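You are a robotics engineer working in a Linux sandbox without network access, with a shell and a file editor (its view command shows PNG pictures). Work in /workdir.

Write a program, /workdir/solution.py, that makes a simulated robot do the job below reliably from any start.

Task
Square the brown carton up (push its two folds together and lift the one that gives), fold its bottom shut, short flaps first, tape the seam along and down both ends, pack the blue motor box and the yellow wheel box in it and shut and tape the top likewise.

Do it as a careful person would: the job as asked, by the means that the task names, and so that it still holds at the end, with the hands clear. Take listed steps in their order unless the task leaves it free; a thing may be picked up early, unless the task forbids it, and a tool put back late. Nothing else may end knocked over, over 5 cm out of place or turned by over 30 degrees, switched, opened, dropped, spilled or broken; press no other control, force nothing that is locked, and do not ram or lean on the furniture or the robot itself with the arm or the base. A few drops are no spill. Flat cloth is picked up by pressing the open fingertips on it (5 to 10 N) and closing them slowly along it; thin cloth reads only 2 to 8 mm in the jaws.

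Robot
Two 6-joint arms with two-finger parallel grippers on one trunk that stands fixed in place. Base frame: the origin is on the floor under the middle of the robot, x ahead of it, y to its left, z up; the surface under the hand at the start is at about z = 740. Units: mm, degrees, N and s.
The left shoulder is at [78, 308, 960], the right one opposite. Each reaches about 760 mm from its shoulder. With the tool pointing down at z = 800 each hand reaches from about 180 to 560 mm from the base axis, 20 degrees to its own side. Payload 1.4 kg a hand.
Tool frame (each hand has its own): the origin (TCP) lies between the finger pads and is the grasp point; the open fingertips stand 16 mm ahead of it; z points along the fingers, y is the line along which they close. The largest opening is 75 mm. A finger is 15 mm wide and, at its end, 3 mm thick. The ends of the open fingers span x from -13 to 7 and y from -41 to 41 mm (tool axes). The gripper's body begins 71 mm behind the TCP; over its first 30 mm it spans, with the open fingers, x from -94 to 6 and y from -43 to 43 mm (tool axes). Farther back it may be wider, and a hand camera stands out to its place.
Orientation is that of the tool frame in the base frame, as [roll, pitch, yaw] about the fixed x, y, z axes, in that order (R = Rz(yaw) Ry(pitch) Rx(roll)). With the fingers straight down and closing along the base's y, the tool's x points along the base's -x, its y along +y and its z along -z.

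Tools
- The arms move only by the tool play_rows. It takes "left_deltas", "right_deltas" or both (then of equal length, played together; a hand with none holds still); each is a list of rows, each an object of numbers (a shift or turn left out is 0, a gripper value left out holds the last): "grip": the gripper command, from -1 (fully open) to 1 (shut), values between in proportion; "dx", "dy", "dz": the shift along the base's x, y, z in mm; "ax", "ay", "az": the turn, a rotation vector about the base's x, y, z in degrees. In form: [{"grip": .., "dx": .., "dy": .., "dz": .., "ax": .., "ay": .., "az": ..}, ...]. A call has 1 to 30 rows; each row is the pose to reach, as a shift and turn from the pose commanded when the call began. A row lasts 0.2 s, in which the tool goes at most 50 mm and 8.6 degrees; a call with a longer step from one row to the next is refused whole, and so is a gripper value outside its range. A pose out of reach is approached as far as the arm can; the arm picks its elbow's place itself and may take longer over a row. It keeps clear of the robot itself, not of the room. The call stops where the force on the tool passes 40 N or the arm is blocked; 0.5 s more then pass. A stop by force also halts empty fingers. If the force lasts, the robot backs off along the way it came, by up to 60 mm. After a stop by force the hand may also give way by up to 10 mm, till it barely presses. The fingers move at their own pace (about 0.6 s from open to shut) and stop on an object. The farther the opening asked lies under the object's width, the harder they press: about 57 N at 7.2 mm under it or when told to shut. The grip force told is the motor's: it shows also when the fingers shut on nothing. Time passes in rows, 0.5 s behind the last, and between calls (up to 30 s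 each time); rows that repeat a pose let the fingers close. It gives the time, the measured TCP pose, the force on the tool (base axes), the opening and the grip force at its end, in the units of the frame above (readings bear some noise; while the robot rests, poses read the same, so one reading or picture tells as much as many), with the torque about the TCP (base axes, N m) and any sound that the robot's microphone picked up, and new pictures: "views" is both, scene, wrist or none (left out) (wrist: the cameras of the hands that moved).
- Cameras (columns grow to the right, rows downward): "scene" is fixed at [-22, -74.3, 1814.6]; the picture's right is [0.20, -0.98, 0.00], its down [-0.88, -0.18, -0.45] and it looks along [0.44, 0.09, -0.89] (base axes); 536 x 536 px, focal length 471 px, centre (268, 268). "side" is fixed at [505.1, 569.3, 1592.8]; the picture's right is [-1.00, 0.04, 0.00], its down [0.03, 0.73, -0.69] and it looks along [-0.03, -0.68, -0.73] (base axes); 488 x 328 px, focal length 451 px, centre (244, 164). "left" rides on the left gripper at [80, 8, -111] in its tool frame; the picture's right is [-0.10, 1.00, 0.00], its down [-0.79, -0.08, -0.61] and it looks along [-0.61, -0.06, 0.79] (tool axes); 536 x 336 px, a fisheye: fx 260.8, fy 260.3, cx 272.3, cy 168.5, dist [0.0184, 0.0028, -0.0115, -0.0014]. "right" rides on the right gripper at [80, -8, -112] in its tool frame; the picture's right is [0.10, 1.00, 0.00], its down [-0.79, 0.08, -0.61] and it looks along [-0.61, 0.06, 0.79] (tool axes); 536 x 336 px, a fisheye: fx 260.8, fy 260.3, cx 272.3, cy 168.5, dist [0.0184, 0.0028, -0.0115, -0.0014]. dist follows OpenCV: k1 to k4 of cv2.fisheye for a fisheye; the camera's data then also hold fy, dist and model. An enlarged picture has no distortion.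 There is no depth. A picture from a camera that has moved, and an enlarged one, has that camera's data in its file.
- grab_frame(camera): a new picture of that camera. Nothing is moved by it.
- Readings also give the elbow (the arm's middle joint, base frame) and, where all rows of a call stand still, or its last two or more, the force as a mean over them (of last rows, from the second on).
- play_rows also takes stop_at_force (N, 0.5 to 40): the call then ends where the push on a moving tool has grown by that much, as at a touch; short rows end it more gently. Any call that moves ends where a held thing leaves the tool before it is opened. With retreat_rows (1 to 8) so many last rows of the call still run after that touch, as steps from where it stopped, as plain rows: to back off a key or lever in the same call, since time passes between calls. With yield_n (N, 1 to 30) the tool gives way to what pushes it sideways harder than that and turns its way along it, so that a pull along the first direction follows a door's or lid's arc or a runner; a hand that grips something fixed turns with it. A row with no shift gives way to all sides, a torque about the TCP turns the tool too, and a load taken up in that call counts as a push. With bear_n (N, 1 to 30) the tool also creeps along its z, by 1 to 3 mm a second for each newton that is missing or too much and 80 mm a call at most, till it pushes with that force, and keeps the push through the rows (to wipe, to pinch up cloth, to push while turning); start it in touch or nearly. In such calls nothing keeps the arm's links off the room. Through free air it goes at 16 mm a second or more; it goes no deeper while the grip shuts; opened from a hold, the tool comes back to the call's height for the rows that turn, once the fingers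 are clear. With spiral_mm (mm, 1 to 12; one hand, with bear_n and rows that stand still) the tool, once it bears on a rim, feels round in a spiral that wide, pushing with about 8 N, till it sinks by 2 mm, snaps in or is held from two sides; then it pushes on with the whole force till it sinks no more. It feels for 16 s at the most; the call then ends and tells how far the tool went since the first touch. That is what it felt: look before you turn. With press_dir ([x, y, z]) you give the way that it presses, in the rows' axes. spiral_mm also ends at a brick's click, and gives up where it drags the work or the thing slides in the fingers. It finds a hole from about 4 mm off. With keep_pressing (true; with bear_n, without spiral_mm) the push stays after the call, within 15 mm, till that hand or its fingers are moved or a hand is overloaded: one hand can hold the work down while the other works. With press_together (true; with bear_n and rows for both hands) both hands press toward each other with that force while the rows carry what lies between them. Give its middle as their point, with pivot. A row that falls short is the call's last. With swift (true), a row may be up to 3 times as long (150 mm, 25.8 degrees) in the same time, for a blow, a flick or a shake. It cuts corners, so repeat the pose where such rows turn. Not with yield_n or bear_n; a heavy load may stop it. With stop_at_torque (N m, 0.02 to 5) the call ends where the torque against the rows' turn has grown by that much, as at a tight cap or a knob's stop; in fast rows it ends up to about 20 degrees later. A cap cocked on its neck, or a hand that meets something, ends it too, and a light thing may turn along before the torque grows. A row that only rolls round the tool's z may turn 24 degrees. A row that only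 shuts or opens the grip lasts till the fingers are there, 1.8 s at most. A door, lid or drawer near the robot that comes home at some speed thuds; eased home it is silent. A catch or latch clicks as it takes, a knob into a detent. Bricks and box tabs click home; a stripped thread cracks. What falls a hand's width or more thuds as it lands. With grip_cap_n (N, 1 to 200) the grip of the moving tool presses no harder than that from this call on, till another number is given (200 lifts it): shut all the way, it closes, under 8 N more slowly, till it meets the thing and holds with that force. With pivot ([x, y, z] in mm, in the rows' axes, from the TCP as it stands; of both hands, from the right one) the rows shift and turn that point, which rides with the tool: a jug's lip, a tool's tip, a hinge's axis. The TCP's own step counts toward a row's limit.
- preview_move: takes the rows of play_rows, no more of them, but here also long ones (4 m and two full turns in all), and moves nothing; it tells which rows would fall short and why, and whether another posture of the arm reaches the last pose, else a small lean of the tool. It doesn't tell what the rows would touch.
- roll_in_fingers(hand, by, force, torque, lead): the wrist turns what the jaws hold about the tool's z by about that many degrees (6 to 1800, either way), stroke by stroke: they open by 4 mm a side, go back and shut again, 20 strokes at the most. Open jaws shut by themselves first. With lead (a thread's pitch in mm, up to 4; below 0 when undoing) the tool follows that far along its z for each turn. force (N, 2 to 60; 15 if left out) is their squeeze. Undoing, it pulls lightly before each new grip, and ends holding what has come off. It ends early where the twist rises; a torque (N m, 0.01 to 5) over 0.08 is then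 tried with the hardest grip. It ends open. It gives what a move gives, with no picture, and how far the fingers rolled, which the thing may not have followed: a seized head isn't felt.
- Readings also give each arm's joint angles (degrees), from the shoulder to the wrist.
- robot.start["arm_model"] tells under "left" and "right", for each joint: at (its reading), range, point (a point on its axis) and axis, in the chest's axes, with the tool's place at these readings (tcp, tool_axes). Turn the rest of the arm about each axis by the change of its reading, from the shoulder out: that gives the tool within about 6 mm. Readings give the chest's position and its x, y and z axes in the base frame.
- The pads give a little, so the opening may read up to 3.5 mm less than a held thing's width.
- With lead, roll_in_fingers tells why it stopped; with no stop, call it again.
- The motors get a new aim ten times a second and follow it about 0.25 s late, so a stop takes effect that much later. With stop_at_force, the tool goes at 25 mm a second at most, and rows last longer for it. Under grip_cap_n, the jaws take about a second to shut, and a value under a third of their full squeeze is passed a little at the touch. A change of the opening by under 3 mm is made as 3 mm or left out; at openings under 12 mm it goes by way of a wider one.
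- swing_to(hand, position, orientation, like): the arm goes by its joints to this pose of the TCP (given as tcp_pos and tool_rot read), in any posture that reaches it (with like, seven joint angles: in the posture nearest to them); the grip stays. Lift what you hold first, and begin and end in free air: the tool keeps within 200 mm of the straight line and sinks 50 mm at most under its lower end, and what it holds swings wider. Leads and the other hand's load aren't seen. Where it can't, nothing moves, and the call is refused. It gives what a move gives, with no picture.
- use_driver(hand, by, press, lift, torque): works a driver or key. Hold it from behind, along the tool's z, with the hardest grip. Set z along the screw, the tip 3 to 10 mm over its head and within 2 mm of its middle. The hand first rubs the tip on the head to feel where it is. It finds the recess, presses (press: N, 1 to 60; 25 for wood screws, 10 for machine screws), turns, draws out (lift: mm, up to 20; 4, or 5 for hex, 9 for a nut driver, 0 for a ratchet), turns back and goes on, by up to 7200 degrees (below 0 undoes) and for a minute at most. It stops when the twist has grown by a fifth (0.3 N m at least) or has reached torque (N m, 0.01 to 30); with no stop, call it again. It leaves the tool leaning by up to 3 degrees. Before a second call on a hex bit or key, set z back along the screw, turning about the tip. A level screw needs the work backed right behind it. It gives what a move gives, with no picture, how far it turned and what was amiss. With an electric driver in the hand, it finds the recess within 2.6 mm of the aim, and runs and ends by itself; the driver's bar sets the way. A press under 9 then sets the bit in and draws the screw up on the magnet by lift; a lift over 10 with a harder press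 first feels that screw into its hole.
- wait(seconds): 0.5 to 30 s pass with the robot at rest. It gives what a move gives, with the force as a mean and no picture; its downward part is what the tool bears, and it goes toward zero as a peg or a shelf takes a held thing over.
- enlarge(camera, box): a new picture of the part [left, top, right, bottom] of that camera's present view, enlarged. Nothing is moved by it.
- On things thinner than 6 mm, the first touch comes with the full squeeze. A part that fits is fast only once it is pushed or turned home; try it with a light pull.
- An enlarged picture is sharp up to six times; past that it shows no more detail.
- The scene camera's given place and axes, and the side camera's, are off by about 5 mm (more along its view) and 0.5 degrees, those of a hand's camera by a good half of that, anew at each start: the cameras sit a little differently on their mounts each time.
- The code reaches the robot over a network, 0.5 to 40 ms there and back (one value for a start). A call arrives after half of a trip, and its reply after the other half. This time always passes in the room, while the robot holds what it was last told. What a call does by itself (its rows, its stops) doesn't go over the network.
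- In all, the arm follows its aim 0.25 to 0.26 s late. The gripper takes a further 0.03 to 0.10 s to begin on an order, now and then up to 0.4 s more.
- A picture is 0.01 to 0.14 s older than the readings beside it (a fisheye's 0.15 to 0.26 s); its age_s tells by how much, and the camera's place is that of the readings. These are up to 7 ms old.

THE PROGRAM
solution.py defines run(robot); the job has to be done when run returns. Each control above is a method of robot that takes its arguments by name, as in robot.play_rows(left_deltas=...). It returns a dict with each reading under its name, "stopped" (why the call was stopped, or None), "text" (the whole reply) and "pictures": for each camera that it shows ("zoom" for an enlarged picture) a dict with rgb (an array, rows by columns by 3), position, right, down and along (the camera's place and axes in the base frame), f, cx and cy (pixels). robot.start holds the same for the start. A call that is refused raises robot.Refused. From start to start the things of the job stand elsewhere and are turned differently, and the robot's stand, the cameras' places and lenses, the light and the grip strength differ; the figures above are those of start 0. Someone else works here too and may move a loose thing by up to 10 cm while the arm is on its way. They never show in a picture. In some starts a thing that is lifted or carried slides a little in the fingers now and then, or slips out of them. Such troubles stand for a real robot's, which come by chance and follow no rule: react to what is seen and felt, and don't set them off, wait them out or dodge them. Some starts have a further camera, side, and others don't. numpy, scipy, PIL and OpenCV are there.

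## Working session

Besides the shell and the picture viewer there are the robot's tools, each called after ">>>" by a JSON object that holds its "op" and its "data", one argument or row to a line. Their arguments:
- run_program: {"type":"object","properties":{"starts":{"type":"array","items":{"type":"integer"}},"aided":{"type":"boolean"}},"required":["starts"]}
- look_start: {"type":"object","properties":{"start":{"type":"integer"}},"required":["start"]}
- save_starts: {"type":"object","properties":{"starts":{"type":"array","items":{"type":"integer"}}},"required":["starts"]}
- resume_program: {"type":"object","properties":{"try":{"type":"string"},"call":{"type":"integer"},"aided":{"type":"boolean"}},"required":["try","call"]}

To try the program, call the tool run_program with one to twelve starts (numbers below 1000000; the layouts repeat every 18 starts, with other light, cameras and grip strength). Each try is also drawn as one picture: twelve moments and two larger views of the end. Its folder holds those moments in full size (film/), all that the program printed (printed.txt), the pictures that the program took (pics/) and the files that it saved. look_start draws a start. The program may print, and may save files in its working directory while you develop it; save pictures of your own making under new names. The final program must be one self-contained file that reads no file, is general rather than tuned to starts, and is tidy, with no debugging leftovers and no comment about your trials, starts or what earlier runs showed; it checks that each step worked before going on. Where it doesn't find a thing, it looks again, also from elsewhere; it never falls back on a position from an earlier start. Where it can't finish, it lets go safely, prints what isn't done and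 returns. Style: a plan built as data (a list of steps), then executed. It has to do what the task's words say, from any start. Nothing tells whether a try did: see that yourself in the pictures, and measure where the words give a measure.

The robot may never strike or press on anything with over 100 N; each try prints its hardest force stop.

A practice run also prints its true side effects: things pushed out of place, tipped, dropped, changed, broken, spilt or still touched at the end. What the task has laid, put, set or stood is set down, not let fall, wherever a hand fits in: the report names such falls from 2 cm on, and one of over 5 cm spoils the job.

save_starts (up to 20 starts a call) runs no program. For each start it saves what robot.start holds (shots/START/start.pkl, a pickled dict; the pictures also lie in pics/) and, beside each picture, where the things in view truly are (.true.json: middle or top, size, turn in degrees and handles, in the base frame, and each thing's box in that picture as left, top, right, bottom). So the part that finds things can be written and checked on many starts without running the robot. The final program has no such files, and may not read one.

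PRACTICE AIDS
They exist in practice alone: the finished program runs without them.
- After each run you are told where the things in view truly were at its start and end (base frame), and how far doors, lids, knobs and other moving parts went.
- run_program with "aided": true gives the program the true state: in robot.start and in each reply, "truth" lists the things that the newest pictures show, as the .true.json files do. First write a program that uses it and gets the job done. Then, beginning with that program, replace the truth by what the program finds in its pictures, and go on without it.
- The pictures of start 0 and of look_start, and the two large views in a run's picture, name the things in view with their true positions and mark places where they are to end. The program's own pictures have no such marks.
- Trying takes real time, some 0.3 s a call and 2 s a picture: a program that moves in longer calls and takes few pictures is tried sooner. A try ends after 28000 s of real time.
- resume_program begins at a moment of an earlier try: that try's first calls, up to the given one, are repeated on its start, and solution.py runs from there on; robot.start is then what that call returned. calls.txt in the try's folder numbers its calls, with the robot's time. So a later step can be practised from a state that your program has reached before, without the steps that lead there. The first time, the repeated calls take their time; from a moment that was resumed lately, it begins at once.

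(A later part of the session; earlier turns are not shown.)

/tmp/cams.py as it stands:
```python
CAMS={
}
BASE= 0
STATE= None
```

```bash
cd /workdir && f(){ sed -n "/$2/,/$3/p" runs/070_start$1/log.txt | grep -v '^  line\|^    [a-z~(]\|^ *$\|^  File' | sed 's/  */ /g' | cut -c1-${4:-150}; }; echo == 50; f 50 '\] 9 tape' 'GAVE' | grep -v "TROUBLE\|STOP\|Could" | head -24; grep -A12 "Could not tape" runs/070_start50/log.txt | grep "in \|self\." | head -12 | cut -c1-110;  echo == 53; f 53 '\] 9 tape' 'GAVE' | grep -v "TROUBLE\|STOP\|, in " | head -14; grep "seek tape" runs/070_start53/log.txt | cut -c1-120; echo == 41;  f 41 '\] 3 clear' 'GAVE' | grep -v "TROUBLE\|STOP\|, in \|now |\| x[0-9]\|carton \[" | head -40
```

```text
== 50
[516] 9 tape the bottom t=970
 [520] tape gun [ -10. -503.] -34 seen 0.93 share 0.96 ERR [ 1. -6.] 2.0
 [522] now |l p[ 273. 296. 1043.] e[0. 0. 0.] F[-0. -0. -1.] w0 |r p[ 24. -511. 818.] e[0. 0. 0.] F[ 2. -1. 14.] w36 
 x9 [474. -52.] 143 w 89/- B 90/-/53/53 T 0/-/-/- t90
 [533] carton [467. -54.] 141 ['bottom', 90, 53, 0] seen 0.95 share 0.91 ERR [6. 4.] -1.1 w 89/89 B 90/93/53/53 T 0/0/1/- t90
 [536] tape gun [ -15. -495.] -32 seen 0.90 share 0.96 ERR [ 2. -6.] 2.4
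 [537] now |l p[ 273. 296. 1042.] e[0. 0. 0.] F[0. 0. 0.] w14 |r p[ 19. -504. 819.] e[0. 0. 0.] F[-1. -5. 13.] w50 
 x10 [474. -52.] 143 w 89/- B 90/-/53/53 T 0/-/-/- t90
 [547] carton [466. -54.] 141 ['bottom', 90, 53, 0] seen 0.95 share 0.91 ERR [6. 4.] -1.2 w 89/89 B 90/93/53/53 T 0/0/1/- t90
 [551] tape gun [ -19. -492.] -32 seen 0.89 share 0.96 ERR [ 1. -6.] 2.1
 [552] now |l p[ 274. 296. 1042.] e[0. 0. 0.] F[-0. -0. -0.] w28 |r p[ 17. -502. 819.] e[0. 0. 0.] F[-0. -2. 15.] w50 
 x11 [474. -52.] 143 w 89/- B 90/-/53/53 T 0/-/-/- t90
 [562] carton [466. -52.] 142 ['bottom', 90, 53, 0] seen 0.95 share 0.91 ERR [5. 6.] -0.9 w 89/89 B 90/93/53/53 T 0/0/1/- t90
 [566] tape gun [ -22. -487.] -32 seen 0.85 share 0.97 ERR [ 2. -6.] 2.4
 [567] now |l p[ 274. 297. 1042.] e[0. 0. 0.] F[ 0. -1. -1.] w42 |r p[ 15. -494. 819.] e[0. 0. 0.] F[-1. -4. 14.] w50 
 x12 [474. -52.] 143 w 89/- B 90/-/53/53 T 0/-/-/- t90
 [577] carton [465. -53.] 141 ['bottom', 90, 53, 0] seen 0.95 share 0.91 ERR [5. 5.] -1.5 w 89/89 B 90/93/53/53 T 0/0/1/- t90
 [581] tape gun [ -25. -482.] -32 seen 0.82 share 0.97 ERR [ 2. -5.] 2.2
 [582] now |l p[ 274. 297. 1042.] e[0. 0. 0.] F[-0. -0. 0.] w56 |r p[ 10. -489. 819.] e[0. 0. 0.] F[-1. -3. 14.] w50 
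 x13 [474. -52.] 143 w 89/- B 90/-/53/53 T 0/-/-/- t90
 [592] carton [465. -52.] 142 ['bottom', 90, 53, 0] seen 0.95 share 0.91 ERR [4. 6.] -0.8 w 89/89 B 90/93/53/53 T 0/0/1/- t90
GAVE UP in 9
Could not tape the bottom: stopped in row 1 (right hand): the force on the tool passed its limit at 40 N (the 
  line 2244, in drag_gun
    self.grip_gun('boss', BOSS_WIDTH)
  line 2255, in grip_gun
    self.hands.jaws(['right'], 0, grip_cap_n=200)
  line 451, in jaws
    self.send({hand: [self.told[hand]] * 4 for hand in hands}, 1 - 2 * width / WIDEST, **options)
  line 428, in send
Could not tape the bottom: stopped in row 13 (right hand): the force on the tool passed its limit at 51 N (the
  line 2243, in drag_gun
    self.play(drag, 0, 3, pace=8, rest=1)
  line 1770, in play
== 53
[318] 9 tape the bottom t=648
 [322] tape gun [ 550. -344.] -1 seen 0.97 share 0.87 ERR [-0. -3.] 1.9
Could not tape the bottom: the tape gun's boss is not between the fingers.
 [324] now |l p[ 276. 282. 1027.] e[ 0. -0. -0.] F[ 1. -0. -1.] w0 |r p[ 588. -337. 811.] e[ 2. -1. 6.] F[-3. -1. 7.] w0 
 x4 [446. -66.] 136 w 91/91 B 93/93/53/53 T -/0/1/0 t90
 [334] carton [459. -72.] 137 ['bottom', 90, 53, 0] seen 0.98 share 0.90 ERR [ 5. -2.] 1.3 w 91/91 B 93/93/53/53 T 1/-/1/0 t90
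 [338] tape gun [ 565. -337.] -5 seen 0.97 share 0.87 ERR [ 1. -2.] -0.1
Could not tape the bottom: the tape gun's boss is not between the fingers.
 [340] now |l p[ 276. 282. 1027.] e[ 0. -0. -0.] F[ 0. -1. 0.] w14 |r p[ 602. -331. 808.] e[ 1. -1. 3.] F[-4. -0. 4.] w0 
 x5 [446. -66.] 136 w 91/91 B 93/93/53/53 T -/0/1/0 t90
 [350] carton [458. -71.] 136 ['bottom', 90, 53, 0] seen 0.98 share 0.90 ERR [ 5. -2.] 0.8 w 91/91 B 93/93/53/53 T 1/-/1/0 t90
 [354] tape gun [ 590. -334.] -5 seen 0.97 share 0.87 ERR [ 2. -2.] 1.8
 [357] tape gun [ 590. -332.] -5 seen 0.97 share 0.88 ERR [2. 0.] 1.7
Could not tape the bottom: the tape gun's boss is not between the fingers.
  [71] seek tape gun [ 551. -339.] 357  seen 0.95 share 0.80 ERR [1. 2.] 0.4
== 41
[74] 3 clear the work place t=158
 [79] yellow wheel box [ 740. -124.] 76 seen 0.99 share 0.89 ERR [2. 1.] 5.1 <<<
 nudge yellow wheel box right [ 753. -132.] 41
 [83] yellow wheel box [ 764. -130.] 49 seen 0.56 share 0.89 ERR [4. 4.] -0.5
 margins {'r': (-2, 178)}
 [86] yellow wheel box [ 763. -131.] 48 seen 0.99 share 0.90 ERR [3. 3.] -1.5
 nudge yellow wheel box right [ 771. -144.] 13
 margins {'r': (-2, 172)}
 [90] yellow wheel box [ 789. -158.] 29 seen 0.98 share 0.88 ERR [7. 1.] 0.9
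 margins {'r': (-8, 814)}
Could not clear the work place: the hands cannot reach there.
 _, grip, goal = self.take_box(name, plan)
 [103] blue motor box [674. 46.] 148 seen 0.83 share 0.88 ERR [5. 1.] 3.0
 [106] lifted |l p[671. 47. 850.] e[-3. 1. -6.] F[ 0. -0. -3.] w52 
 hop blue motor box ('left', 0, -54, 0, 0, 0) [ 453. -115.] 185
 [112] blue motor box [ 453. -118.] 183 seen 0.82 share 0.94 ERR [ 5. -2.] -0.8 <<<
 [117] blue motor box [ 448. -114.] 184 seen 0.92 share 0.92 ERR [0. 2.] -0.1 <<<
 [120] lifted |r p[ 449. -115. 859.] e[ 1. -0. -2.] F[-4. -1. -3.] w52 
 hop blue motor box ('right', 0, 0, 0, 0, 0) [ 125. -725.] 99
 [126] blue motor box [ 122. -728.] 99 seen 0.91 share 0.95 ERR [-5. -3.] -0.3
 margins {'r': (-8, 816)}
Could not clear the work place: the hands cannot reach there.
 _, grip, goal = self.take_box(name, plan)
 margins {'r': (-8, 816)}
 [141] yellow wheel box [ 788. -158.] 28 seen 0.99 share 0.89 ERR [5. 1.] -0.2
 nudge yellow wheel box right [ 790. -165.] 11
 margins {'r': (-8, 774)}
 [146] yellow wheel box [ 798. -176.] 27 seen 0.98 share 0.92 ERR [7. 2.] 0.5
 margins {'r': (-8, 1279)}
 [149] yellow wheel box [ 799. -179.] 24 seen 0.99 share 0.88 ERR [ 7. -1.] -1.9
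 nudge yellow wheel box right [ 800. -185.] 9
 margins {'r': (-8, 1367)}
 [154] yellow wheel box [ 796. -180.] -13 seen 0.09 share 0.94 ERR [ 1. 14.] -35.6 <<<
 [158] seek yellow wheel box [ 797. -198.] 32 seen 0.45 share 0.92 ERR [ 2. -4.] 9.8 <<<
 [162] seek yellow wheel box [ 792. -196.] 201 seen 0.96 share 0.87 ERR [-2. -2.] -1.2
 margins {'r': (-8, 770)}
 [165] yellow wheel box [ 800. -192.] -159 seen 0.99 share 0.90 ERR [6. 2.] -1.2
 nudge yellow wheel box right [ 801. -198.] 8
 margins {'r': (-8, 1455)}
 [170] yellow wheel box [ 793. -197.] 34 seen 0.33 share 0.92 ERR [-1. 7.] 9.3 <<<
```

```bash
cd /workdir && grep -n "^26[0-9]\|^ *26[0-9]" runs/070_start40/calls.txt | cut -c1-220 | head -4; f(){ sed -n "/$2/,/$3/p" runs/070_start$1/log.txt | grep -v '^ *$\|^  File' | sed 's/  */ /g' | cut -c1-${4:-150}; }; f 40 '\] 8 fold' ' x[0-9]' | head -22;  f 43 'STOP' ' x[0-9]' | cut -c1-110 | head -16; f 48 '\] 3 clear' '\] 6 stand' | grep -v "TROUBLE\|STOP\|, in \|now |\| x[0-9]\|^ [a-z~(]*\.\|lifted" | sed 's/|l p.*//' | awk '/slide \[/{printf "%s", $3 $4; next} {print}' | cut -c1-130 | head -60
```

```text
260:260 556.1 s play_rows
261:261 557.2 s wait
262:262 557.2 s grab_frame
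263:263 557.2 s grab_frame
[244] 8 fold the long bottom flaps t=517
 couple_strokes
 [264] carton [ 318. -232.] 115 ['bottom', 80, 0, 0] seen 0.89 share 0.92 ERR [-2. -0.] -0.1 w 92/92 B 87/91/0/0 T 1/0/0/0 t90
 shove_strokes
 STOP None ["right hand out of reach, approached as far as the arm can: row 24 (row 24: the arm would meet the robot's body; short by 8.0 mm and 2.0 d
Could not fold the long bottom flaps: a pose was out of reach.
 line 1767, in start
 self.travel({hand: stroke.q[0] for hand, stroke in strokes.items()})
 line 1754, in travel
 hands.follow({hand: path[2::2]}, pace=35)
 line 444, in follow
 self.send({hand: poses[1:] + poses[-1:] * rest for hand, poses in rows.items()})
 line 428, in send
 raise Trouble(reply['stopped'] or 'a pose was out of reach')
TROUBLE in 8 : a pose was out of reach
 [265] now |l p[ 282. 223. 1069.] e[-0. 0. 1.] F[0. 1. 1.] w0 |r p[ 206. -333. 946.] e[0. 0. 0.] F[-1. 0. -1.] w0 
 x3 [ 316. -228.] 116 w 92/92 B 87/91/0/0 T 1/0/0/0 t90
 STOP None ["right hand out of reach, approached as far as the arm can: row 1 (row 1: the arm can't take that 
Could not tape the top: a pose was out of reach.
 line 2313, in draw_tape
 self.set_down('right')
 line 1785, in set_down
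 self.hands.jaws([hand], load.opening)
 line 451, in jaws
 self.send({hand: [self.told[hand]] * 4 for hand in hands}, 1 - 2 * width / WIDEST, **options)
 line 428, in send
 raise Trouble(reply['stopped'] or 'a pose was out of reach')
TROUBLE in 15 : a pose was out of reach
 [626] now |l p[ 286. 291. 1024.] e[ 2. -1. 1.] F[1. 2. 0.] w0 |r p[ 477. -460. 772.] e[0. 0. 0.] F[ 0. -0. -2
 x6 [468. -81.] 141 w 89/89 B 89/89/90/90 T 90/90/90/90 t90
[74] 3 clear the work place t=152
 [78] yellow wheel box [543. -21.] 125 seen 0.96 share 0.88 ERR [3. 2.] 1.8
Could not clear the work place: stopped in row 7 (right hand): the held thing left the tool; the commanded pose is now the measure
 raise Trouble(reply['stopped'] or 'a pose was out of reach')
 [95] carton [ 319. -135.] 47 [2] seen 0.88 share 0.96 ERR [-3. -2.] 0.7 w 2/- B 0/-/0/0 T 0/0/0/0 t0
 [98] yellow wheel box [516. -36.] 125 seen 0.97 share 0.91 ERR [4. 1.] 0.2
 [101] yellow wheel box [514. -34.] 129 seen 0.98 share 0.88 ERR [2. 3.] 3.7
 hop yellow wheel box ('right', 0, -36, 0, 14, 0) [ 50. -725.] 89
 [111] yellow wheel box [ 49. -743.] 103 seen 0.99 share 0.93 ERR [ 2. -11.] 0.7 <<<
 [115] blue motor box [590. 63.] 149 seen 0.83 share 0.91 ERR [5. 2.] 2.9
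 hop blue motor box ('right', 0, -63, 24, 14, 0) [ 175. -700.] 126
 [125] blue motor box [ 184. -707.] 136 seen 0.92 share 0.94 ERR [ 7. -10.] -1.1 <<<
[126] 4 bring the flat carton within reach t=311
 [130] carton [ 319. -135.] 47 [2] seen 0.88 share 0.96 ERR [-3. -1.] 0.7 w 2/- B 0/-/0/0 T 0/0/0/0 t0
 [138] still [ 328. -130.] 46 [2] seen 0.37 share 0.98 ERR [6. 4.] -0.2
 [148] carton [ 319. -136.] 47 [2] seen 0.88 share 0.96 ERR [-3. -2.] 0.6 w 2/- B 0/-/0/0 T 0/0/0/0 t0
[7,3][7,2][1,5][3,7][3,7][11,3][6,3][6,4][5,4] [168] carton [464. 98.] 79 [2] seen 0.99 share 0.96 ERR [-3. -2.] 0.9 w 2/2 B 0/0/0
 [184] carton [465. 100.] 79 [2] seen 0.99 share 0.96 ERR [-1. 0.] 0.9 w 2/2 B 0/0/0/0 T 0/-/-/- t0
[4,4][2,4][6,1][3,2][4,4][5,3][5,2][5,2] [203] carton [460. 125.] 96 [2] seen 0.99 share 0.96 ERR [-3. -1.] 1.1 w 2/- B 0/0/0/0 T 
[203] 5 square the carton up t=443
 [207] carton [460. 125.] 96 [2] seen 0.99 share 0.96 ERR [-2. -1.] 1.1 w 2/- B 0/0/0/0 T 0/-/0/- t0
 [219] table 
 h 8.4 after 10
 span 304.8
 [231] push 
 [242] over relief 0 
 [250] carton [453. 118.] 100 [2] seen 0.99 share 0.96 ERR [-1. -1.] 1.2 w 2/- B 0/0/0/0 T 0/-/0/- t0
 [254] carton [453. 119.] 100 [2] seen 0.99 share 0.96 ERR [-1. 0.] 1.3 w 2/- B 0/0/0/0 T 0/-/0/- t0
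 [265] table 
 h 7.7 after 10
 span 297.7
 [277] push 
 [288] over relief 0 
 [296] carton [451. 110.] 103 [2] seen 0.99 share 0.96 ERR [-2. -0.] 0.9 w 2/- B 0/0/0/0 T 0/-/0/- t0
 [300] carton [452. 109.] 102 [2] seen 0.99 share 0.96 ERR [-1. -1.] 0.5 w 2/- B 0/0/0/0 T 0/-/0/- t0
 [311] table 
 h 10.5 after 10
 span 299.4
 [323] push 
 [334] over relief 0 
 [342] carton [448. 103.] 105 [2] seen 0.99 share 0.96 ERR [-2. 1.] 1.4 w 2/- B 0/0/0/0 T 0/-/0/- t0
 [346] carton [449. 103.] 105 [2] seen 0.99 share 0.96 ERR [-2. 1.] 1.2 w 2/- B 0/0/0/0 T 0/-/0/- t0
[3,1][0,1][6,2][13,4][12,3][11,2] [372] carton [453. 118.] 99 [2] seen 0.99 share 0.96 ERR [-2. -0.] 0.5 w 2/- B 0/0/0/0 T 0/-/0/-
 [384] table 
 h 7.2 after 10
 span 380.6
 [396] push 
 [407] over relief 22 
 [415] carton [458. 123.] 98 [92] seen 0.95 share 0.92 ERR [-0. 6.] 1.3 w 93/93 B 0/0/0/0 T 0/-/0/0 t0
[415] 6 stand it with its bottom up t=794
```

```bash
cd /workdir; wc -l src/*; cat dev/final.sh dev/mk2.sh dev/dryall.sh dev/ed.py
```

```text
   120 src/10_geometry.py
   118 src/20_arm.py
   128 src/30_plan.py
    87 src/40_hands.py
   269 src/50_things.py
   266 src/55_sight.py
   123 src/56_calibration.py
    35 src/58_eyes.py
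   372 src/60_strokes.py
   170 src/65_places.py
   731 src/70_job.py
  2419 total
#!/bin/bash
cd /workdir; cat src/*.py | grep -v '#dev$' > solution.py; python3 -m py_compile solution.py && wc -l solution.py
#!/bin/bash
# mk2.sh EXP [RUN CALL]: solution.py = src/*.py + dev/head.py + dev/EXP.py
cd /workdir
python3 - <<Q > /tmp/cams.py
import pickle,json,glob,os
state=None; call=int('0$3'); cams={}
if '$2':
    d=glob.glob('runs/$2*')[0]; i=int(d.split('start')[1])
    state=[e for e in json.load(open(d+'/state.json')) if e[0]==call][-1][1]
    for c in ('scene','side'):
        for f in sorted(glob.glob(d+f'/pics/*{c}.json'))[:1]+glob.glob(f'shots/{i}/pics/*{c}.json')[:1]:
            cams.setdefault(c,json.load(open(f)))
print('CAMS={')
for c,p in cams.items():
    print(repr(c),':dict(',','.join(f"{k}=np.array({p[k]})" for k in ('position','right','down','along')),f",f={p['f']},cx={p['cx']},cy={p['cy']},hw={(int(2*p['cy']),int(2*p['cx']))}),")
print('}')
print('BASE=',call); print('STATE=',state)
Q
cat src/*.py /tmp/cams.py dev/head.py > solution.py
if [ -f dev/$1.py ]; then cat dev/$1.py >> solution.py; else echo "def run(robot): Dev(robot).steps($1)" >> solution.py; fi
#!/bin/bash
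cd /workdir; bash dev/mk2.sh 17
python3 dev/dry2.py "${1:-[0,1,2,3,4,5,6,7,8]}" > /tmp/d1.txt 2>&1 &
python3 dev/dry2.py "${2:-[9,10,11,12,13,14,15,16,17]}" > /tmp/d2.txt 2>&1; wait
cat /tmp/d1.txt /tmp/d2.txt | sed 's/ motor box//; s/ wheel box//; s/  */ /g' | tr '\n' ';' | sed 's/=== /\n/g' | cut -c1-900
def sub(p,*pairs):
    p='/workdir/'+p; s=open(p).read()
    for a,b in zip(pairs[::2],pairs[1::2]):
        assert s.count(a)==1,(p,a,s.count(a)); s=s.replace(a,b)
    open(p,'w').write(s)
def cut(p,a,b,new):
    p='/workdir/'+p; s=open(p).read(); assert s.count(a)==1,(a,s.count(a)); i=s.index(a); j=s.index(b,i+1) if b else len(s); open(p,'w').write(s[:i]+new+s[j:])
```

```bash
cd /workdir; cat src/60_strokes.py
```

```text
# ------------------------------------------------------------------------------------------ strokes
# Each function plans one manipulation for the things as they stand, and moves nothing.

def leaning(hand, at, z):
    """A tool orientation with the camera turned towards the arm's mount, or down."""
    return axes(z, unit((MOUNT[hand] - at) * FLAT) - 0.8 * UP)


def outward(hand, at):
    return unit((at - MOUNT[hand]) * FLAT)


def square_yaw(at):
    """The yaw at which the two ends of the carton are equally well within reach."""
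    return bearing(outward('left', at) + outward('right', at)) + 88


def squarely(at, end):
    return Carton(at, square_yaw(at), end)


def total(strokes):
    return sum(stroke.cost for stroke in strokes.values())


def tightest(strokes):
    return min(stroke.margin for stroke in strokes.values())


def between(start, goal, least=2):
    """The poses of a thing on its way over the table."""
    count = max(least, 2 + int(max(abs(goal.yaw - start.yaw) / 15, size(goal.centre - start.centre) / 60)))
    return [start._replace(centre=start.centre * (1 - u) + goal.centre * u, yaw=start.yaw * (1 - u) + goal.yaw * u)
            for u in np.linspace(0, 1, count)]


def skirting(room, bench, flat, goal):
    """The poses of the flat carton on a way that bends round what stands on the table."""
    poses = between(flat, goal, 3 if same_place(flat, goal, 50, 12) else 5)

    def bent(shift):
        return [pose._replace(centre=pose.centre + shift * sin(phase))
                for pose, phase in zip(poses, np.linspace(0, 180, len(poses)))]

    def cost(shift):
        return 0.02 * dot(shift, shift) + sum(shortfall(distance(outline(pose.bulk()), room).min(), 28)
                                              + 0.3 * over(70, bench.margin(pose.at(-HALF_WIDE))) for pose in bent(shift))

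    return bent(min(lattice(0 * UP, 90, 15), key=cost))


def grasp_stroke(room, box, grip):
    """The open jaws come down over a box, and rise with it. Played backwards it sets the box down."""
    tcp, R = grip.pose(box)
    return aim(grip.hand, [Station(tcp - R[:, 2] * back + UP * rise, R, width=WIDEST, solids=box.bulk())
                           for back, rise in ((45, 40), (30, 8), (0, 0), (0, 15), (0, 75))], room, 0 * UP)


def nudge_stroke(room, box, hand):
    """Shut finger tips push a far box at one end of its near side, which turns its length towards the arm.
    Gives the stroke and the box as it then lies."""
    skew = wrap(box.yaw - bearing(box.centre - MOUNT[hand]), 180)
    box = box._replace(yaw=bearing(box.centre - MOUNT[hand]) + skew)
    way, pivot = np.sign(skew), box.centre - 24 * box.along
    poses = [box._replace(centre=pivot + 24 * heading(yaw), yaw=yaw)
             for yaw in box.yaw - np.linspace(0, np.clip(skew, -35, 35), 4)]
    stations = []
    for pose, gap, rise in ((box, 40, 50), (box, 15, 0), *((pose, 0, 0) for pose in poses), (poses[-1], 25, 40)):
        at = pose.at(box.lengths[0] / 2 - 12, -way * (box.lengths[1] / 2 + 4 + gap), 24 + rise)
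        R = leaning(hand, at, mix(-UP, outward(hand, at), 45))
        stations.append(Station(at, R, way * pose.across * (gap == 0), 0, pose.bulk()))
    return aim(hand, stations, room, lean=(30, 30, 110)), poses[-1]


def pack_stroke(room, carton, box, grip, first):
    """Sets a box down beside the carton's middle line; the first one is then pushed to the wall."""
    opening = box.lengths[1] + 10
    moves = [(12 if first else -14, rise, opening) for rise in (205, 150, 100, 50, 10, -2)]
    if first:
        moves += [(12, 36, opening), (-26, 36, 0), (-26, 10, 0), (28, 10, 0), (15, 40, 0)]
    moves += [(0 if first else -14, rise, moves[-1][2]) for rise in (100, 185)]
    strokes = []
    for flip in (0, 180):
        tcp, R = grip.pose(box._replace(centre=carton.centre + 14 * carton.along, yaw=carton.yaw + flip))
        strokes.append(aim(grip.hand, [
            Station(tcp + carton.across * side + UP * (2 * CARD + rise), R, width=width, solids=carton.shaft(),
                    loose=np.interp(rise, (50, 205), (0, 1))) for side, rise, width in moves],
            room, 0 * UP, lean=(28, 28, 0), drift=0, rounds=4))
    return min(strokes, key=lambda stroke: stroke.cost)


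def press_stroke(room, hand, poses, spot, rounds):
    """Shut finger tips press on a spot of the flat carton and take it along through its poses."""
    points = [pose.at(*spot, pose.thickness(spot[0])) for pose in poses]
    moves = [(points[0] + 50 * UP, 0 * UP), (points[0] + 12 * UP, 0 * UP), (points[0], -6 * UP)] \
        + [(point, 3 * unit(point - last) - 6 * UP) for last, point in zip(points, points[1:])] \
        + [(points[-1] + 50 * UP, 0 * UP)]
    return aim(hand, [Station(at, leaning(hand, at, -UP), push) for at, push in moves], room, vec(2, 0, 16),
               lean=(14, 14, 110), rounds=rounds)


def slide_strokes(room, bench, flat, goal):
    """Two hands, well apart, shift and turn the flat carton; where only one reaches it, that one shifts it."""
    spots = [(along, across) for along in (-115, -50, 20, 85) for across in (-100, -35, 35, 100)]

    def options(poses):
        return {hand: [(press_stroke(room, hand, poses, spot, 3), vec(*spot)) for spot in spots
                       if all(radius(hand, pose.at(*spot)) < 600 and bench.margin(pose.at(*spot)) > 15 for pose in poses)]
                for hand in SIDE}

    poses = skirting(room, bench, flat, goal)
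    found = options(poses)
    pairs = sorted(((left.cost + right.cost + 0.01 * over(220, size(a - b)), k, j)
                    for k, (left, a) in enumerate(found['left']) for j, (right, b) in enumerate(found['right'])
                    if size(a - b) > 140))
    for _, k, j in pairs[:6]:
        strokes = {hand: press_stroke(room, hand, poses, found[hand][i][1], 8) for hand, i in zip(SIDE, (k, j))}
        if tightest(strokes) > 2 and apart(strokes) > 15:
            return strokes
    poses = skirting(room, bench, flat, flat._replace(centre=goal.centre))
    singles = [(stroke.cost + 0.002 * dot(spot, spot), hand, spot) for hand, found in options(poses).items()
               for stroke, spot in found]
    if not singles:
        raise Trouble('the flat carton is out of reach')
    _, hand, spot = min(singles, key=lambda single: single[0])
    return {hand: press_stroke(room, hand, poses, spot, 8)}


def anvil_stroke(room, flat, force=22):
    """The shut left fingers stand on the table and stop the left fold."""
    R = axes(mix(-UP, -flat.along, 35), -flat.across)
    moves = [(25, 60, 0, 0), (16, 22, 0, 0), (14, 4, 0, 0), (14, 3, 0, 10), (14, 3, 0.4 * force, 12),
             *3 * [(14, 3, 0.75 * force, 13)], (14, 3, 2, 8), (35, 12, 0, 0), (100, 70, 0, 0)]
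    return aim('left', [Station(flat.at(HALF_LONG + gap, 0, rise), R, -push * flat.along - down * UP)
                        for gap, rise, push, down in moves], room, vec(2, 0, 14), lean=(0, 45, 20), drift=0, rounds=6)


PAD_EDGE = vec(2, -WIDEST / 2, 16)
# Angle of the short walls, how far the finger is inside the arc of the fold, force along the arc.
RAISING = [(32, 0, 4), (48, 0, 3), (64, 3, 2.5), (78, 8, 2), (90, 15, 2), (102, 22, 2), (113, 28, 1.5), (124, 30, 1.5),
           (134, 30, 2)]


def raise_stroke(room, sleeve, force=22):
    """The edge of the right hand's outer pad pushes the right fold, lifts it and carries it over. If the fold
    is off the table already, the stroke takes it up where it is."""
    R = axes(mix(-UP, sleeve.along, 22), -sleeve.across)
    fold = sleeve.corner(-1, 1)
    moves = [(35, 60, 0, 0), (30, 20, 0, 0), (27, 5, 0, 0), (25, -8, 0, 0)]
    if sleeve.angle < 5:
        fold = fold * FLAT + TABLE * UP
        moves = [(25, 60, 0, 0), (14, 20, 0, 0), (14, 3, 0, 0), (14, 0, 0, 5), (14, 11, 0, 0), (0, 16, force / 2, 0),
                 (0, 23, force, 0), (-1, 42, force, force / 14), (-8, 76, force, force / 6)]
    stations = [Station(fold - gap * sleeve.along + rise * UP, R, push * sleeve.along - down * UP, WIDEST)
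                for gap, rise, push, down in moves]
    stations += [Station(sleeve._replace(angle=angle).corner(-1, 1) - inside * UP, R, push * sleeve.along, WIDEST)
                 for angle, inside, push in RAISING if angle >= sleeve.angle]
    stations += [Station(sleeve._replace(angle=angle).corner(-1, 1) + rise * UP - gap * sleeve.along, R, width=WIDEST)
                 for angle, gap, rise in ((110, 5, -20), (92, 15, 0), (90, 30, 40))]
    return aim('right', stations, room, PAD_EDGE, lean=(0, 30, 12), drift=1, rounds=6)


def push_stroke(room, hand, poses, wall, offset):
    """Shut finger tips push the standing carton through its poses. The wall is given by the angle from the
    carton's long axis to the way of the push, and the offset counts to the right of the wall's middle."""
    def station(pose, gap=0, rise=0):
        inward, half = heading(pose.yaw + wall), HALF_WIDE if wall % 180 else HALF_LONG
        at = pose.centre + offset * np.cross(inward, UP) - (half + CARD + 3 + gap) * inward \
            + UP * (TABLE + pose.push_height + rise)
        return Station(at, leaning(hand, at, inward + 0.7 * outward(hand, at) - UP), 0.5 * inward, 0, pose.solids())

    moves = [(poses[0], 45, 30), (poses[0], 20), *((pose,) for pose in poses), (poses[-1], 20), (poses[-1], 45, 30)]
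    return aim(hand, [station(*move) for move in moves], room, lean=(50, 50, 110))


def couple_strokes(room, carton, goal):
    """Two hands push on opposite walls, off their middles, and so turn the carton."""
    way, poses = np.sign(goal.yaw - carton.yaw), between(carton, goal)
    return min(({hand: push_stroke(room, hand, poses, wall + 90 * side, way * offset) for hand, side in SIDE.items()}
                for wall, offset in ((90, 60), (90 - 90 * way, 92)) if (wall + 90) % 360 in carton.faces), key=total)


def shoved(carton, goal):
    """The wall on which a push brings the carton nearest to a goal, and the carton after that push."""
    gain, wall = max((dot(goal.centre - carton.centre, heading(carton.yaw + wall)), wall) for wall in carton.faces)
    return wall, carton._replace(centre=carton.centre + gain * heading(carton.yaw + wall))


def shove_strokes(room, carton, goal):
    """One hand pushes on the middle of a wall, which shifts the carton towards its goal."""
    wall, goal = shoved(carton, goal)
    return min(({hand: push_stroke(room, hand, between(carton, goal), wall, 0)} for hand in SIDE), key=total)


def pinch_strokes(room, way, force, askew=0):
    """Shut finger tips press on the carton's end walls like an axle, take it along a way and let go.
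    With the left one lower and the right one higher by askew, they also press a lying carton towards square."""
    first, last = way[0], way[-1]
    moves = [(first, 40, 45, 0), (first, 0, 18, 0), (first, 0, 0, 0), *((pinch, 0, 0, force) for pinch in way),
             (last, 0, 0, 0), (last, 0, 20, 0), (last, 30, 50, 0)]

    def station(side, pinch, rise, gap, push):
        out = side * heading(pinch.yaw)
        return Station(pinch.at + (rise - side * askew) * UP + (HALF_LONG + CARD + 2 + gap) * out,
                       axes(-out, heading(pinch.yaw + 90)), -push * out, spin=-side * pinch.spin)

    return {hand: aim(hand, [station(side, *move) for move in moves], room, lean=(16, 16, 120),
                      drift=vec(1, 1, not last.spin), rounds=14) for hand, side in SIDE.items()}


def carry_strokes(room, carton, goal):
    """Held between two finger tips, the carton slides to its goal."""
    return pinch_strokes(room, [carton.pinch, goal.pinch], 5)


def swing_strokes(room, start, end, height, spin, force, askew=0):
    """Lifted off its middle, the carton swings round. The wrists spin along, since the friction of the
    finger tips would else brake it."""
    way = [pinch._replace(at=pinch.at + lift * (height - pinch.at[2]) * UP, spin=share * spin) for pinch, lift, share
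           in ((start, 0, 0), (start, 1 / 3, 0.28), (start, 1, 0.85), (end, 1, 1), (end, 0, 1))]
    return pinch_strokes(room, way, force, askew)


def stand_strokes(room, sleeve, goal):
    """The lying carton swings round so that its bottom end is up."""
    start = sleeve.pinch._replace(at=sleeve.pinch.at - 39 * sleeve.across)
    return swing_strokes(room, start, Pinch(goal.at(0, -8, 175), goal.yaw), 962, 95, 4, 3)


def flip_strokes(room, carton, goal):
    """The standing carton swings right round, with as much spin as the wrists allow."""
    for spin in (175, 130, 80, 0):
        strokes = swing_strokes(room, Pinch(carton.at(0, -15, 96), carton.yaw), Pinch(goal.at(0, 10, 95), goal.yaw),
                                900, spin, 4.5)
        if tightest(strokes) > 4:
            break
    return strokes


def flap_strokes(room, carton, goal):
    """Each hand grips an upright short flap. Together they square the carton and carry it to its goal."""
    way = [pose._replace(skew=-0.15 * carton.skew) for pose in between(carton, goal)]
    moves = [(carton, 85, 50), (carton, 30, 50), (carton, 0, 50), (carton, 5, 0), *((pose, 5, 0) for pose in way[1:]),
             (way[-1], 0, 0), (way[-1], 30, 50), (way[-1], 85, 50)]

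    def station(side, pose, rise, width):
        hinge, inward = pose.hinge('short', side)
        return Station(hinge - CARD / 2 * inward + (FLAP - 12 + rise) * UP - 15 * pose.sideways,
                       axes(mix(-UP, pose.sideways, 35), -pose.sideways), width=width,
                       solids=[pose.flap('long', end, pose.long) for end in (1, -1)])

    return {hand: aim(hand, [station(side, *move) for move in moves], room, 0 * UP, lean=(0, 35, 0), drift=0, rounds=4)
            for hand, side in SIDE.items()}


# Angle of the flap, distance from the hinge, gap, force, tilt of the tool.
SHORT_FOLD = [(0, 125, 25, 0, 25), (0, 68, 14, 0, 25), (0, 68, 0, 0, 25), (15, 68, 0, 2.5, 25), (30, 68, 0, 2.5, 25),
              (45, 66, 0, 2.5, 25), (60, 62, 0, 2.5, 25), (75, 58, 0, 3, 25), (90, 52, 0, 3, 25),
              (107, 48, 0, 4, 20), (125, 48, 0, 5, 10), (140, 48, 0, 6, 5), (152, 48, 0, 6, 0)]
SHORT_LEAVE = [(107, 48, 0, 0, 20), (70, 55, 0, 0, 25), (25, 115, 0, 0, 25)]


def short_strokes(room, carton):
    """The edge of one pad folds each short flap in, and on past level so that it stays there.
    At the top the boxes lie under the left one, which therefore stops sooner."""
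    strokes = {}
    for hand, side in SIDE.items():
        hinge, inward = carton.hinge('short', side)
        stations = []
        for k, (angle, reach, gap, force, tilt) in enumerate(SHORT_FOLD + SHORT_LEAVE):
            if carton.end == 'top' and hand == 'left' and angle > 115:
                angle, force, tilt = 115, 5, 15
            normal = mix(UP, inward, angle + 90)
            at = hinge + reach * mix(UP, inward, angle) - (CARD + gap) * normal - 18 * carton.sideways
            pitch = np.interp(at[2] - carton.rim, (0, 70), (0, 15))
            R = axes(mix(mix(-UP, inward, tilt), carton.sideways, pitch), -carton.sideways)
            shape = carton._replace(short=angle if k < len(SHORT_FOLD) else max(angle, 85))
            stations.append(Station(at, R, force * normal, 40, shape.solids()))
        strokes[hand] = aim(hand, stations, room, vec(0, 20 * side, 16), lean=(14, 25, 25))
    return strokes


LONG_FOLD = [(0, 70, 55, 0), (0, 64, 20, 0), (0, 64, 0, 0), (8, 65, 0, 4), (20, 67, 0, 4.5), (33, 68, 0, 4.5),
             (46, 66, 0, 4.5), (60, 63, 0, 4.5), (75, 60, 0, 4.5), (91, 55, 0, 6), (91, 55, 0, 15)]
LONG_LEAVE = [(60, 60, 0, 0), (35, 80, 0, 0), (10, 100, 30, 0)]


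def long_stroke(room, carton, hand, shift=0):
    """Shut finger tips fold a long flap in, and keep to their own side of the seam."""
    between = block(carton.centre + UP * (carton.rim + 330), carton.yaw, 500, 10, 500)
    hinge, inward = carton.hinge('long', SIDE[hand])
    stations = []
    for k, (angle, reach, gap, force) in enumerate(LONG_FOLD + LONG_LEAVE):
        normal = mix(UP, inward, angle + 90)
        at = hinge + reach * mix(UP, inward, angle) - (CARD + 3 + gap) * normal + shift * carton.along
        shape = carton._replace(short=90, long=angle if k < len(LONG_FOLD) else max(angle, 53))
        stations.append(Station(at, leaning(hand, at, inward + 0.5 * outward(hand, at) - UP), force * normal, 0,
                                shape.solids() + [between]))
    return aim(hand, stations, room, lean=(35, 35, 110))


def hold_stroke(room, carton):
    """One left finger keeps its short flap down near the hinge, while the other one braces the carton
    against the push of the right hand."""
    hinge, inward = carton.hinge('short', 1)
    at = hinge + 26 * inward + (HALF_WIDE + CARD) * carton.across + UP * CARD
    moves = [(110, 70, 18, 0, 0), (35, 20, 18, 0, 0), (18, 0, 15, 0, 0), (-2, 0, 15, 8, 0)] \
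        + [(-2, 0, min(gap, 15), 8, force * cos(angle)) for angle, _, gap, force in LONG_FOLD[1:]]
    return aim('left', [Station(at + UP * rise - inward * back + carton.across * gap, axes(mix(-UP, inward, 45), -UP),
                                -down * UP - brace * carton.across, 50) for rise, back, gap, down, brace in moves],
               room, vec(7, 25, 16), lean=(0, 15, 0), drift=0, rounds=4)


def steady_strokes(room, carton, hold, tape):
    """The left hand holds the long flaps down for taping: first with a finger on each flap, then,
    once the tape holds the far half, with shut fingers beside the seam and clear of the right arm's stroke."""
    def stations(moves, across, swing, pitch, width):
        R = axes(mix(-UP, -mix(carton.along, carton.across, swing), pitch), -UP)
        return [Station(carton.lid + s * carton.along + across * carton.across + rise * UP, R, -force * UP, width)
                for s, rise, force in moves]

    point = vec(7, 0, 16)
    passing = [solid for q in tape.q[[-10, -7, -5, -2]] for solid in arm_solids('right', q, GUN_WIDTH, hold.load)]
    return (aim('left', stations([(30, 90, 0), (30, 40, 2), (30, 0, 5), (30, 0, 18), (30, 0, 3), (35, 25, 0)],
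                                 0, 0, 55, WIDEST), room, point, lean=(0, 8, 0), drift=0, rounds=4),
            aim('left', stations([(30, 25, 0), (10, 0, 2), (10, 0, 18), (10, 0, 0), (20, 60, 0)],
                                 68, 45, 65, 0), room + passing, point, lean=(22, 14, 25), drift=0, rounds=5))


# The roller's way: place along the seam, height over the lid, direction of the surface (0 far wall,
# 90 lid, 180 near wall), force, attitude of the gun, pull, distance of the roller's axle.
TAPE_FAR = [(-160, -30, 0, 0, 358, 0, 12), (-144, -60, 0, 0, 360, 0, 12), (-124, -60, 0, 0, 360, 0, 12),
            (-124, -60, 0, 4.5, 361, 0, 12), (-124, -8, 0, 4.5, 359, 1, 12)] \
    + [(-116, -8, k, 5 + k / 45, 358 - k / 11, 1, 20) for k in range(15, 91, 15)] \
    + [(-70, 0, 90, 7, 346, 1, 12), (-25, 0, 90, 7, 343, 1, 12)]
TAPE_NEAR = [(40, 0, 90, 7, 328, 1, 12), (105, 0, 90, 7, 312, 1, 12), (116, 0, 90, 4, 309, 1, 12),
             (138, 0, 90, 4, 306, 1, 12), (124, -16, 180, 0, 305, 1, 12), (124, -16, 180, 4.5, 304, 1, 12),
             (124, -62, 180, 4.5, 303, 1, 12)]
TAPE_CUT = [(124, -62, 180, 5, 322, 0, 12), (124, -62, 180, 5, 336, 0, 12), (124, -62, 180, 0, 330, 0, 12),
            (135, -62, 180, 0, 320, 0, 12), (158, -55, 180, 0, 322, 0, 12), (165, 20, 180, 0, 324, 0, 12)]


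def tape_stroke(room, carton, hold):
    """The gun rolls the tape up the far wall, along the seam and down the near wall, and tilts to cut."""
    along, axle = carton.along, -carton.across
    stations = []
    for s, z, surface, force, attitude, pull, radius in TAPE_FAR + TAPE_NEAR + TAPE_CUT:
        normal, head = mix(-along, UP, surface), mix(-UP, along, attitude)
        R = np.column_stack([head, np.cross(axle, head), axle]) @ hold.tool
        stations.append(Station(carton.lid + s * along + z * UP + radius * normal, R,
                                pull * mix(UP, along, surface) - force * normal, GUN_WIDTH))
    return aim('right', stations, room, hold.in_hand(ROLLER), load=hold.load, weight=hold.weight)


def gun_stroke(room, gun, hold, held=False):
    """The right hand comes down on the gun's handle, or rises from it with the gun."""
    R = turn(UP * gun.yaw) @ hold.tool
    return aim('right', [Station(gun.place(hold.grip) + UP * rise, R, width=45) for rise in (70, 12, 0)], room, 0 * UP,
               weight=hold.weight if held else None)


def drag_stroke(room, gun, goal):
    """The right hand takes the lying gun by the boss of its roll and drags it to another place."""
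    path = between(gun, goal)
    moves = [(gun, 70, 50), (gun, 18, 50), (gun, -4, 50)] + [(pose, 1, BOSS_WIDTH) for pose in path] + [(goal, 70, 50)]
    midway = path[len(path) // 2]
    facing = bearing(MOUNT['right'] - midway.place(HUB)) - midway.yaw
    return aim('right', [Station(pose.place(HUB) * FLAT + UP * (BOSS + rise), axes(-UP, heading(facing + pose.yaw)),
                                 width=width) for pose, rise, width in moves],
               room, 0 * UP, lean=(0, 15, 110), drift=0, rounds=8)
```

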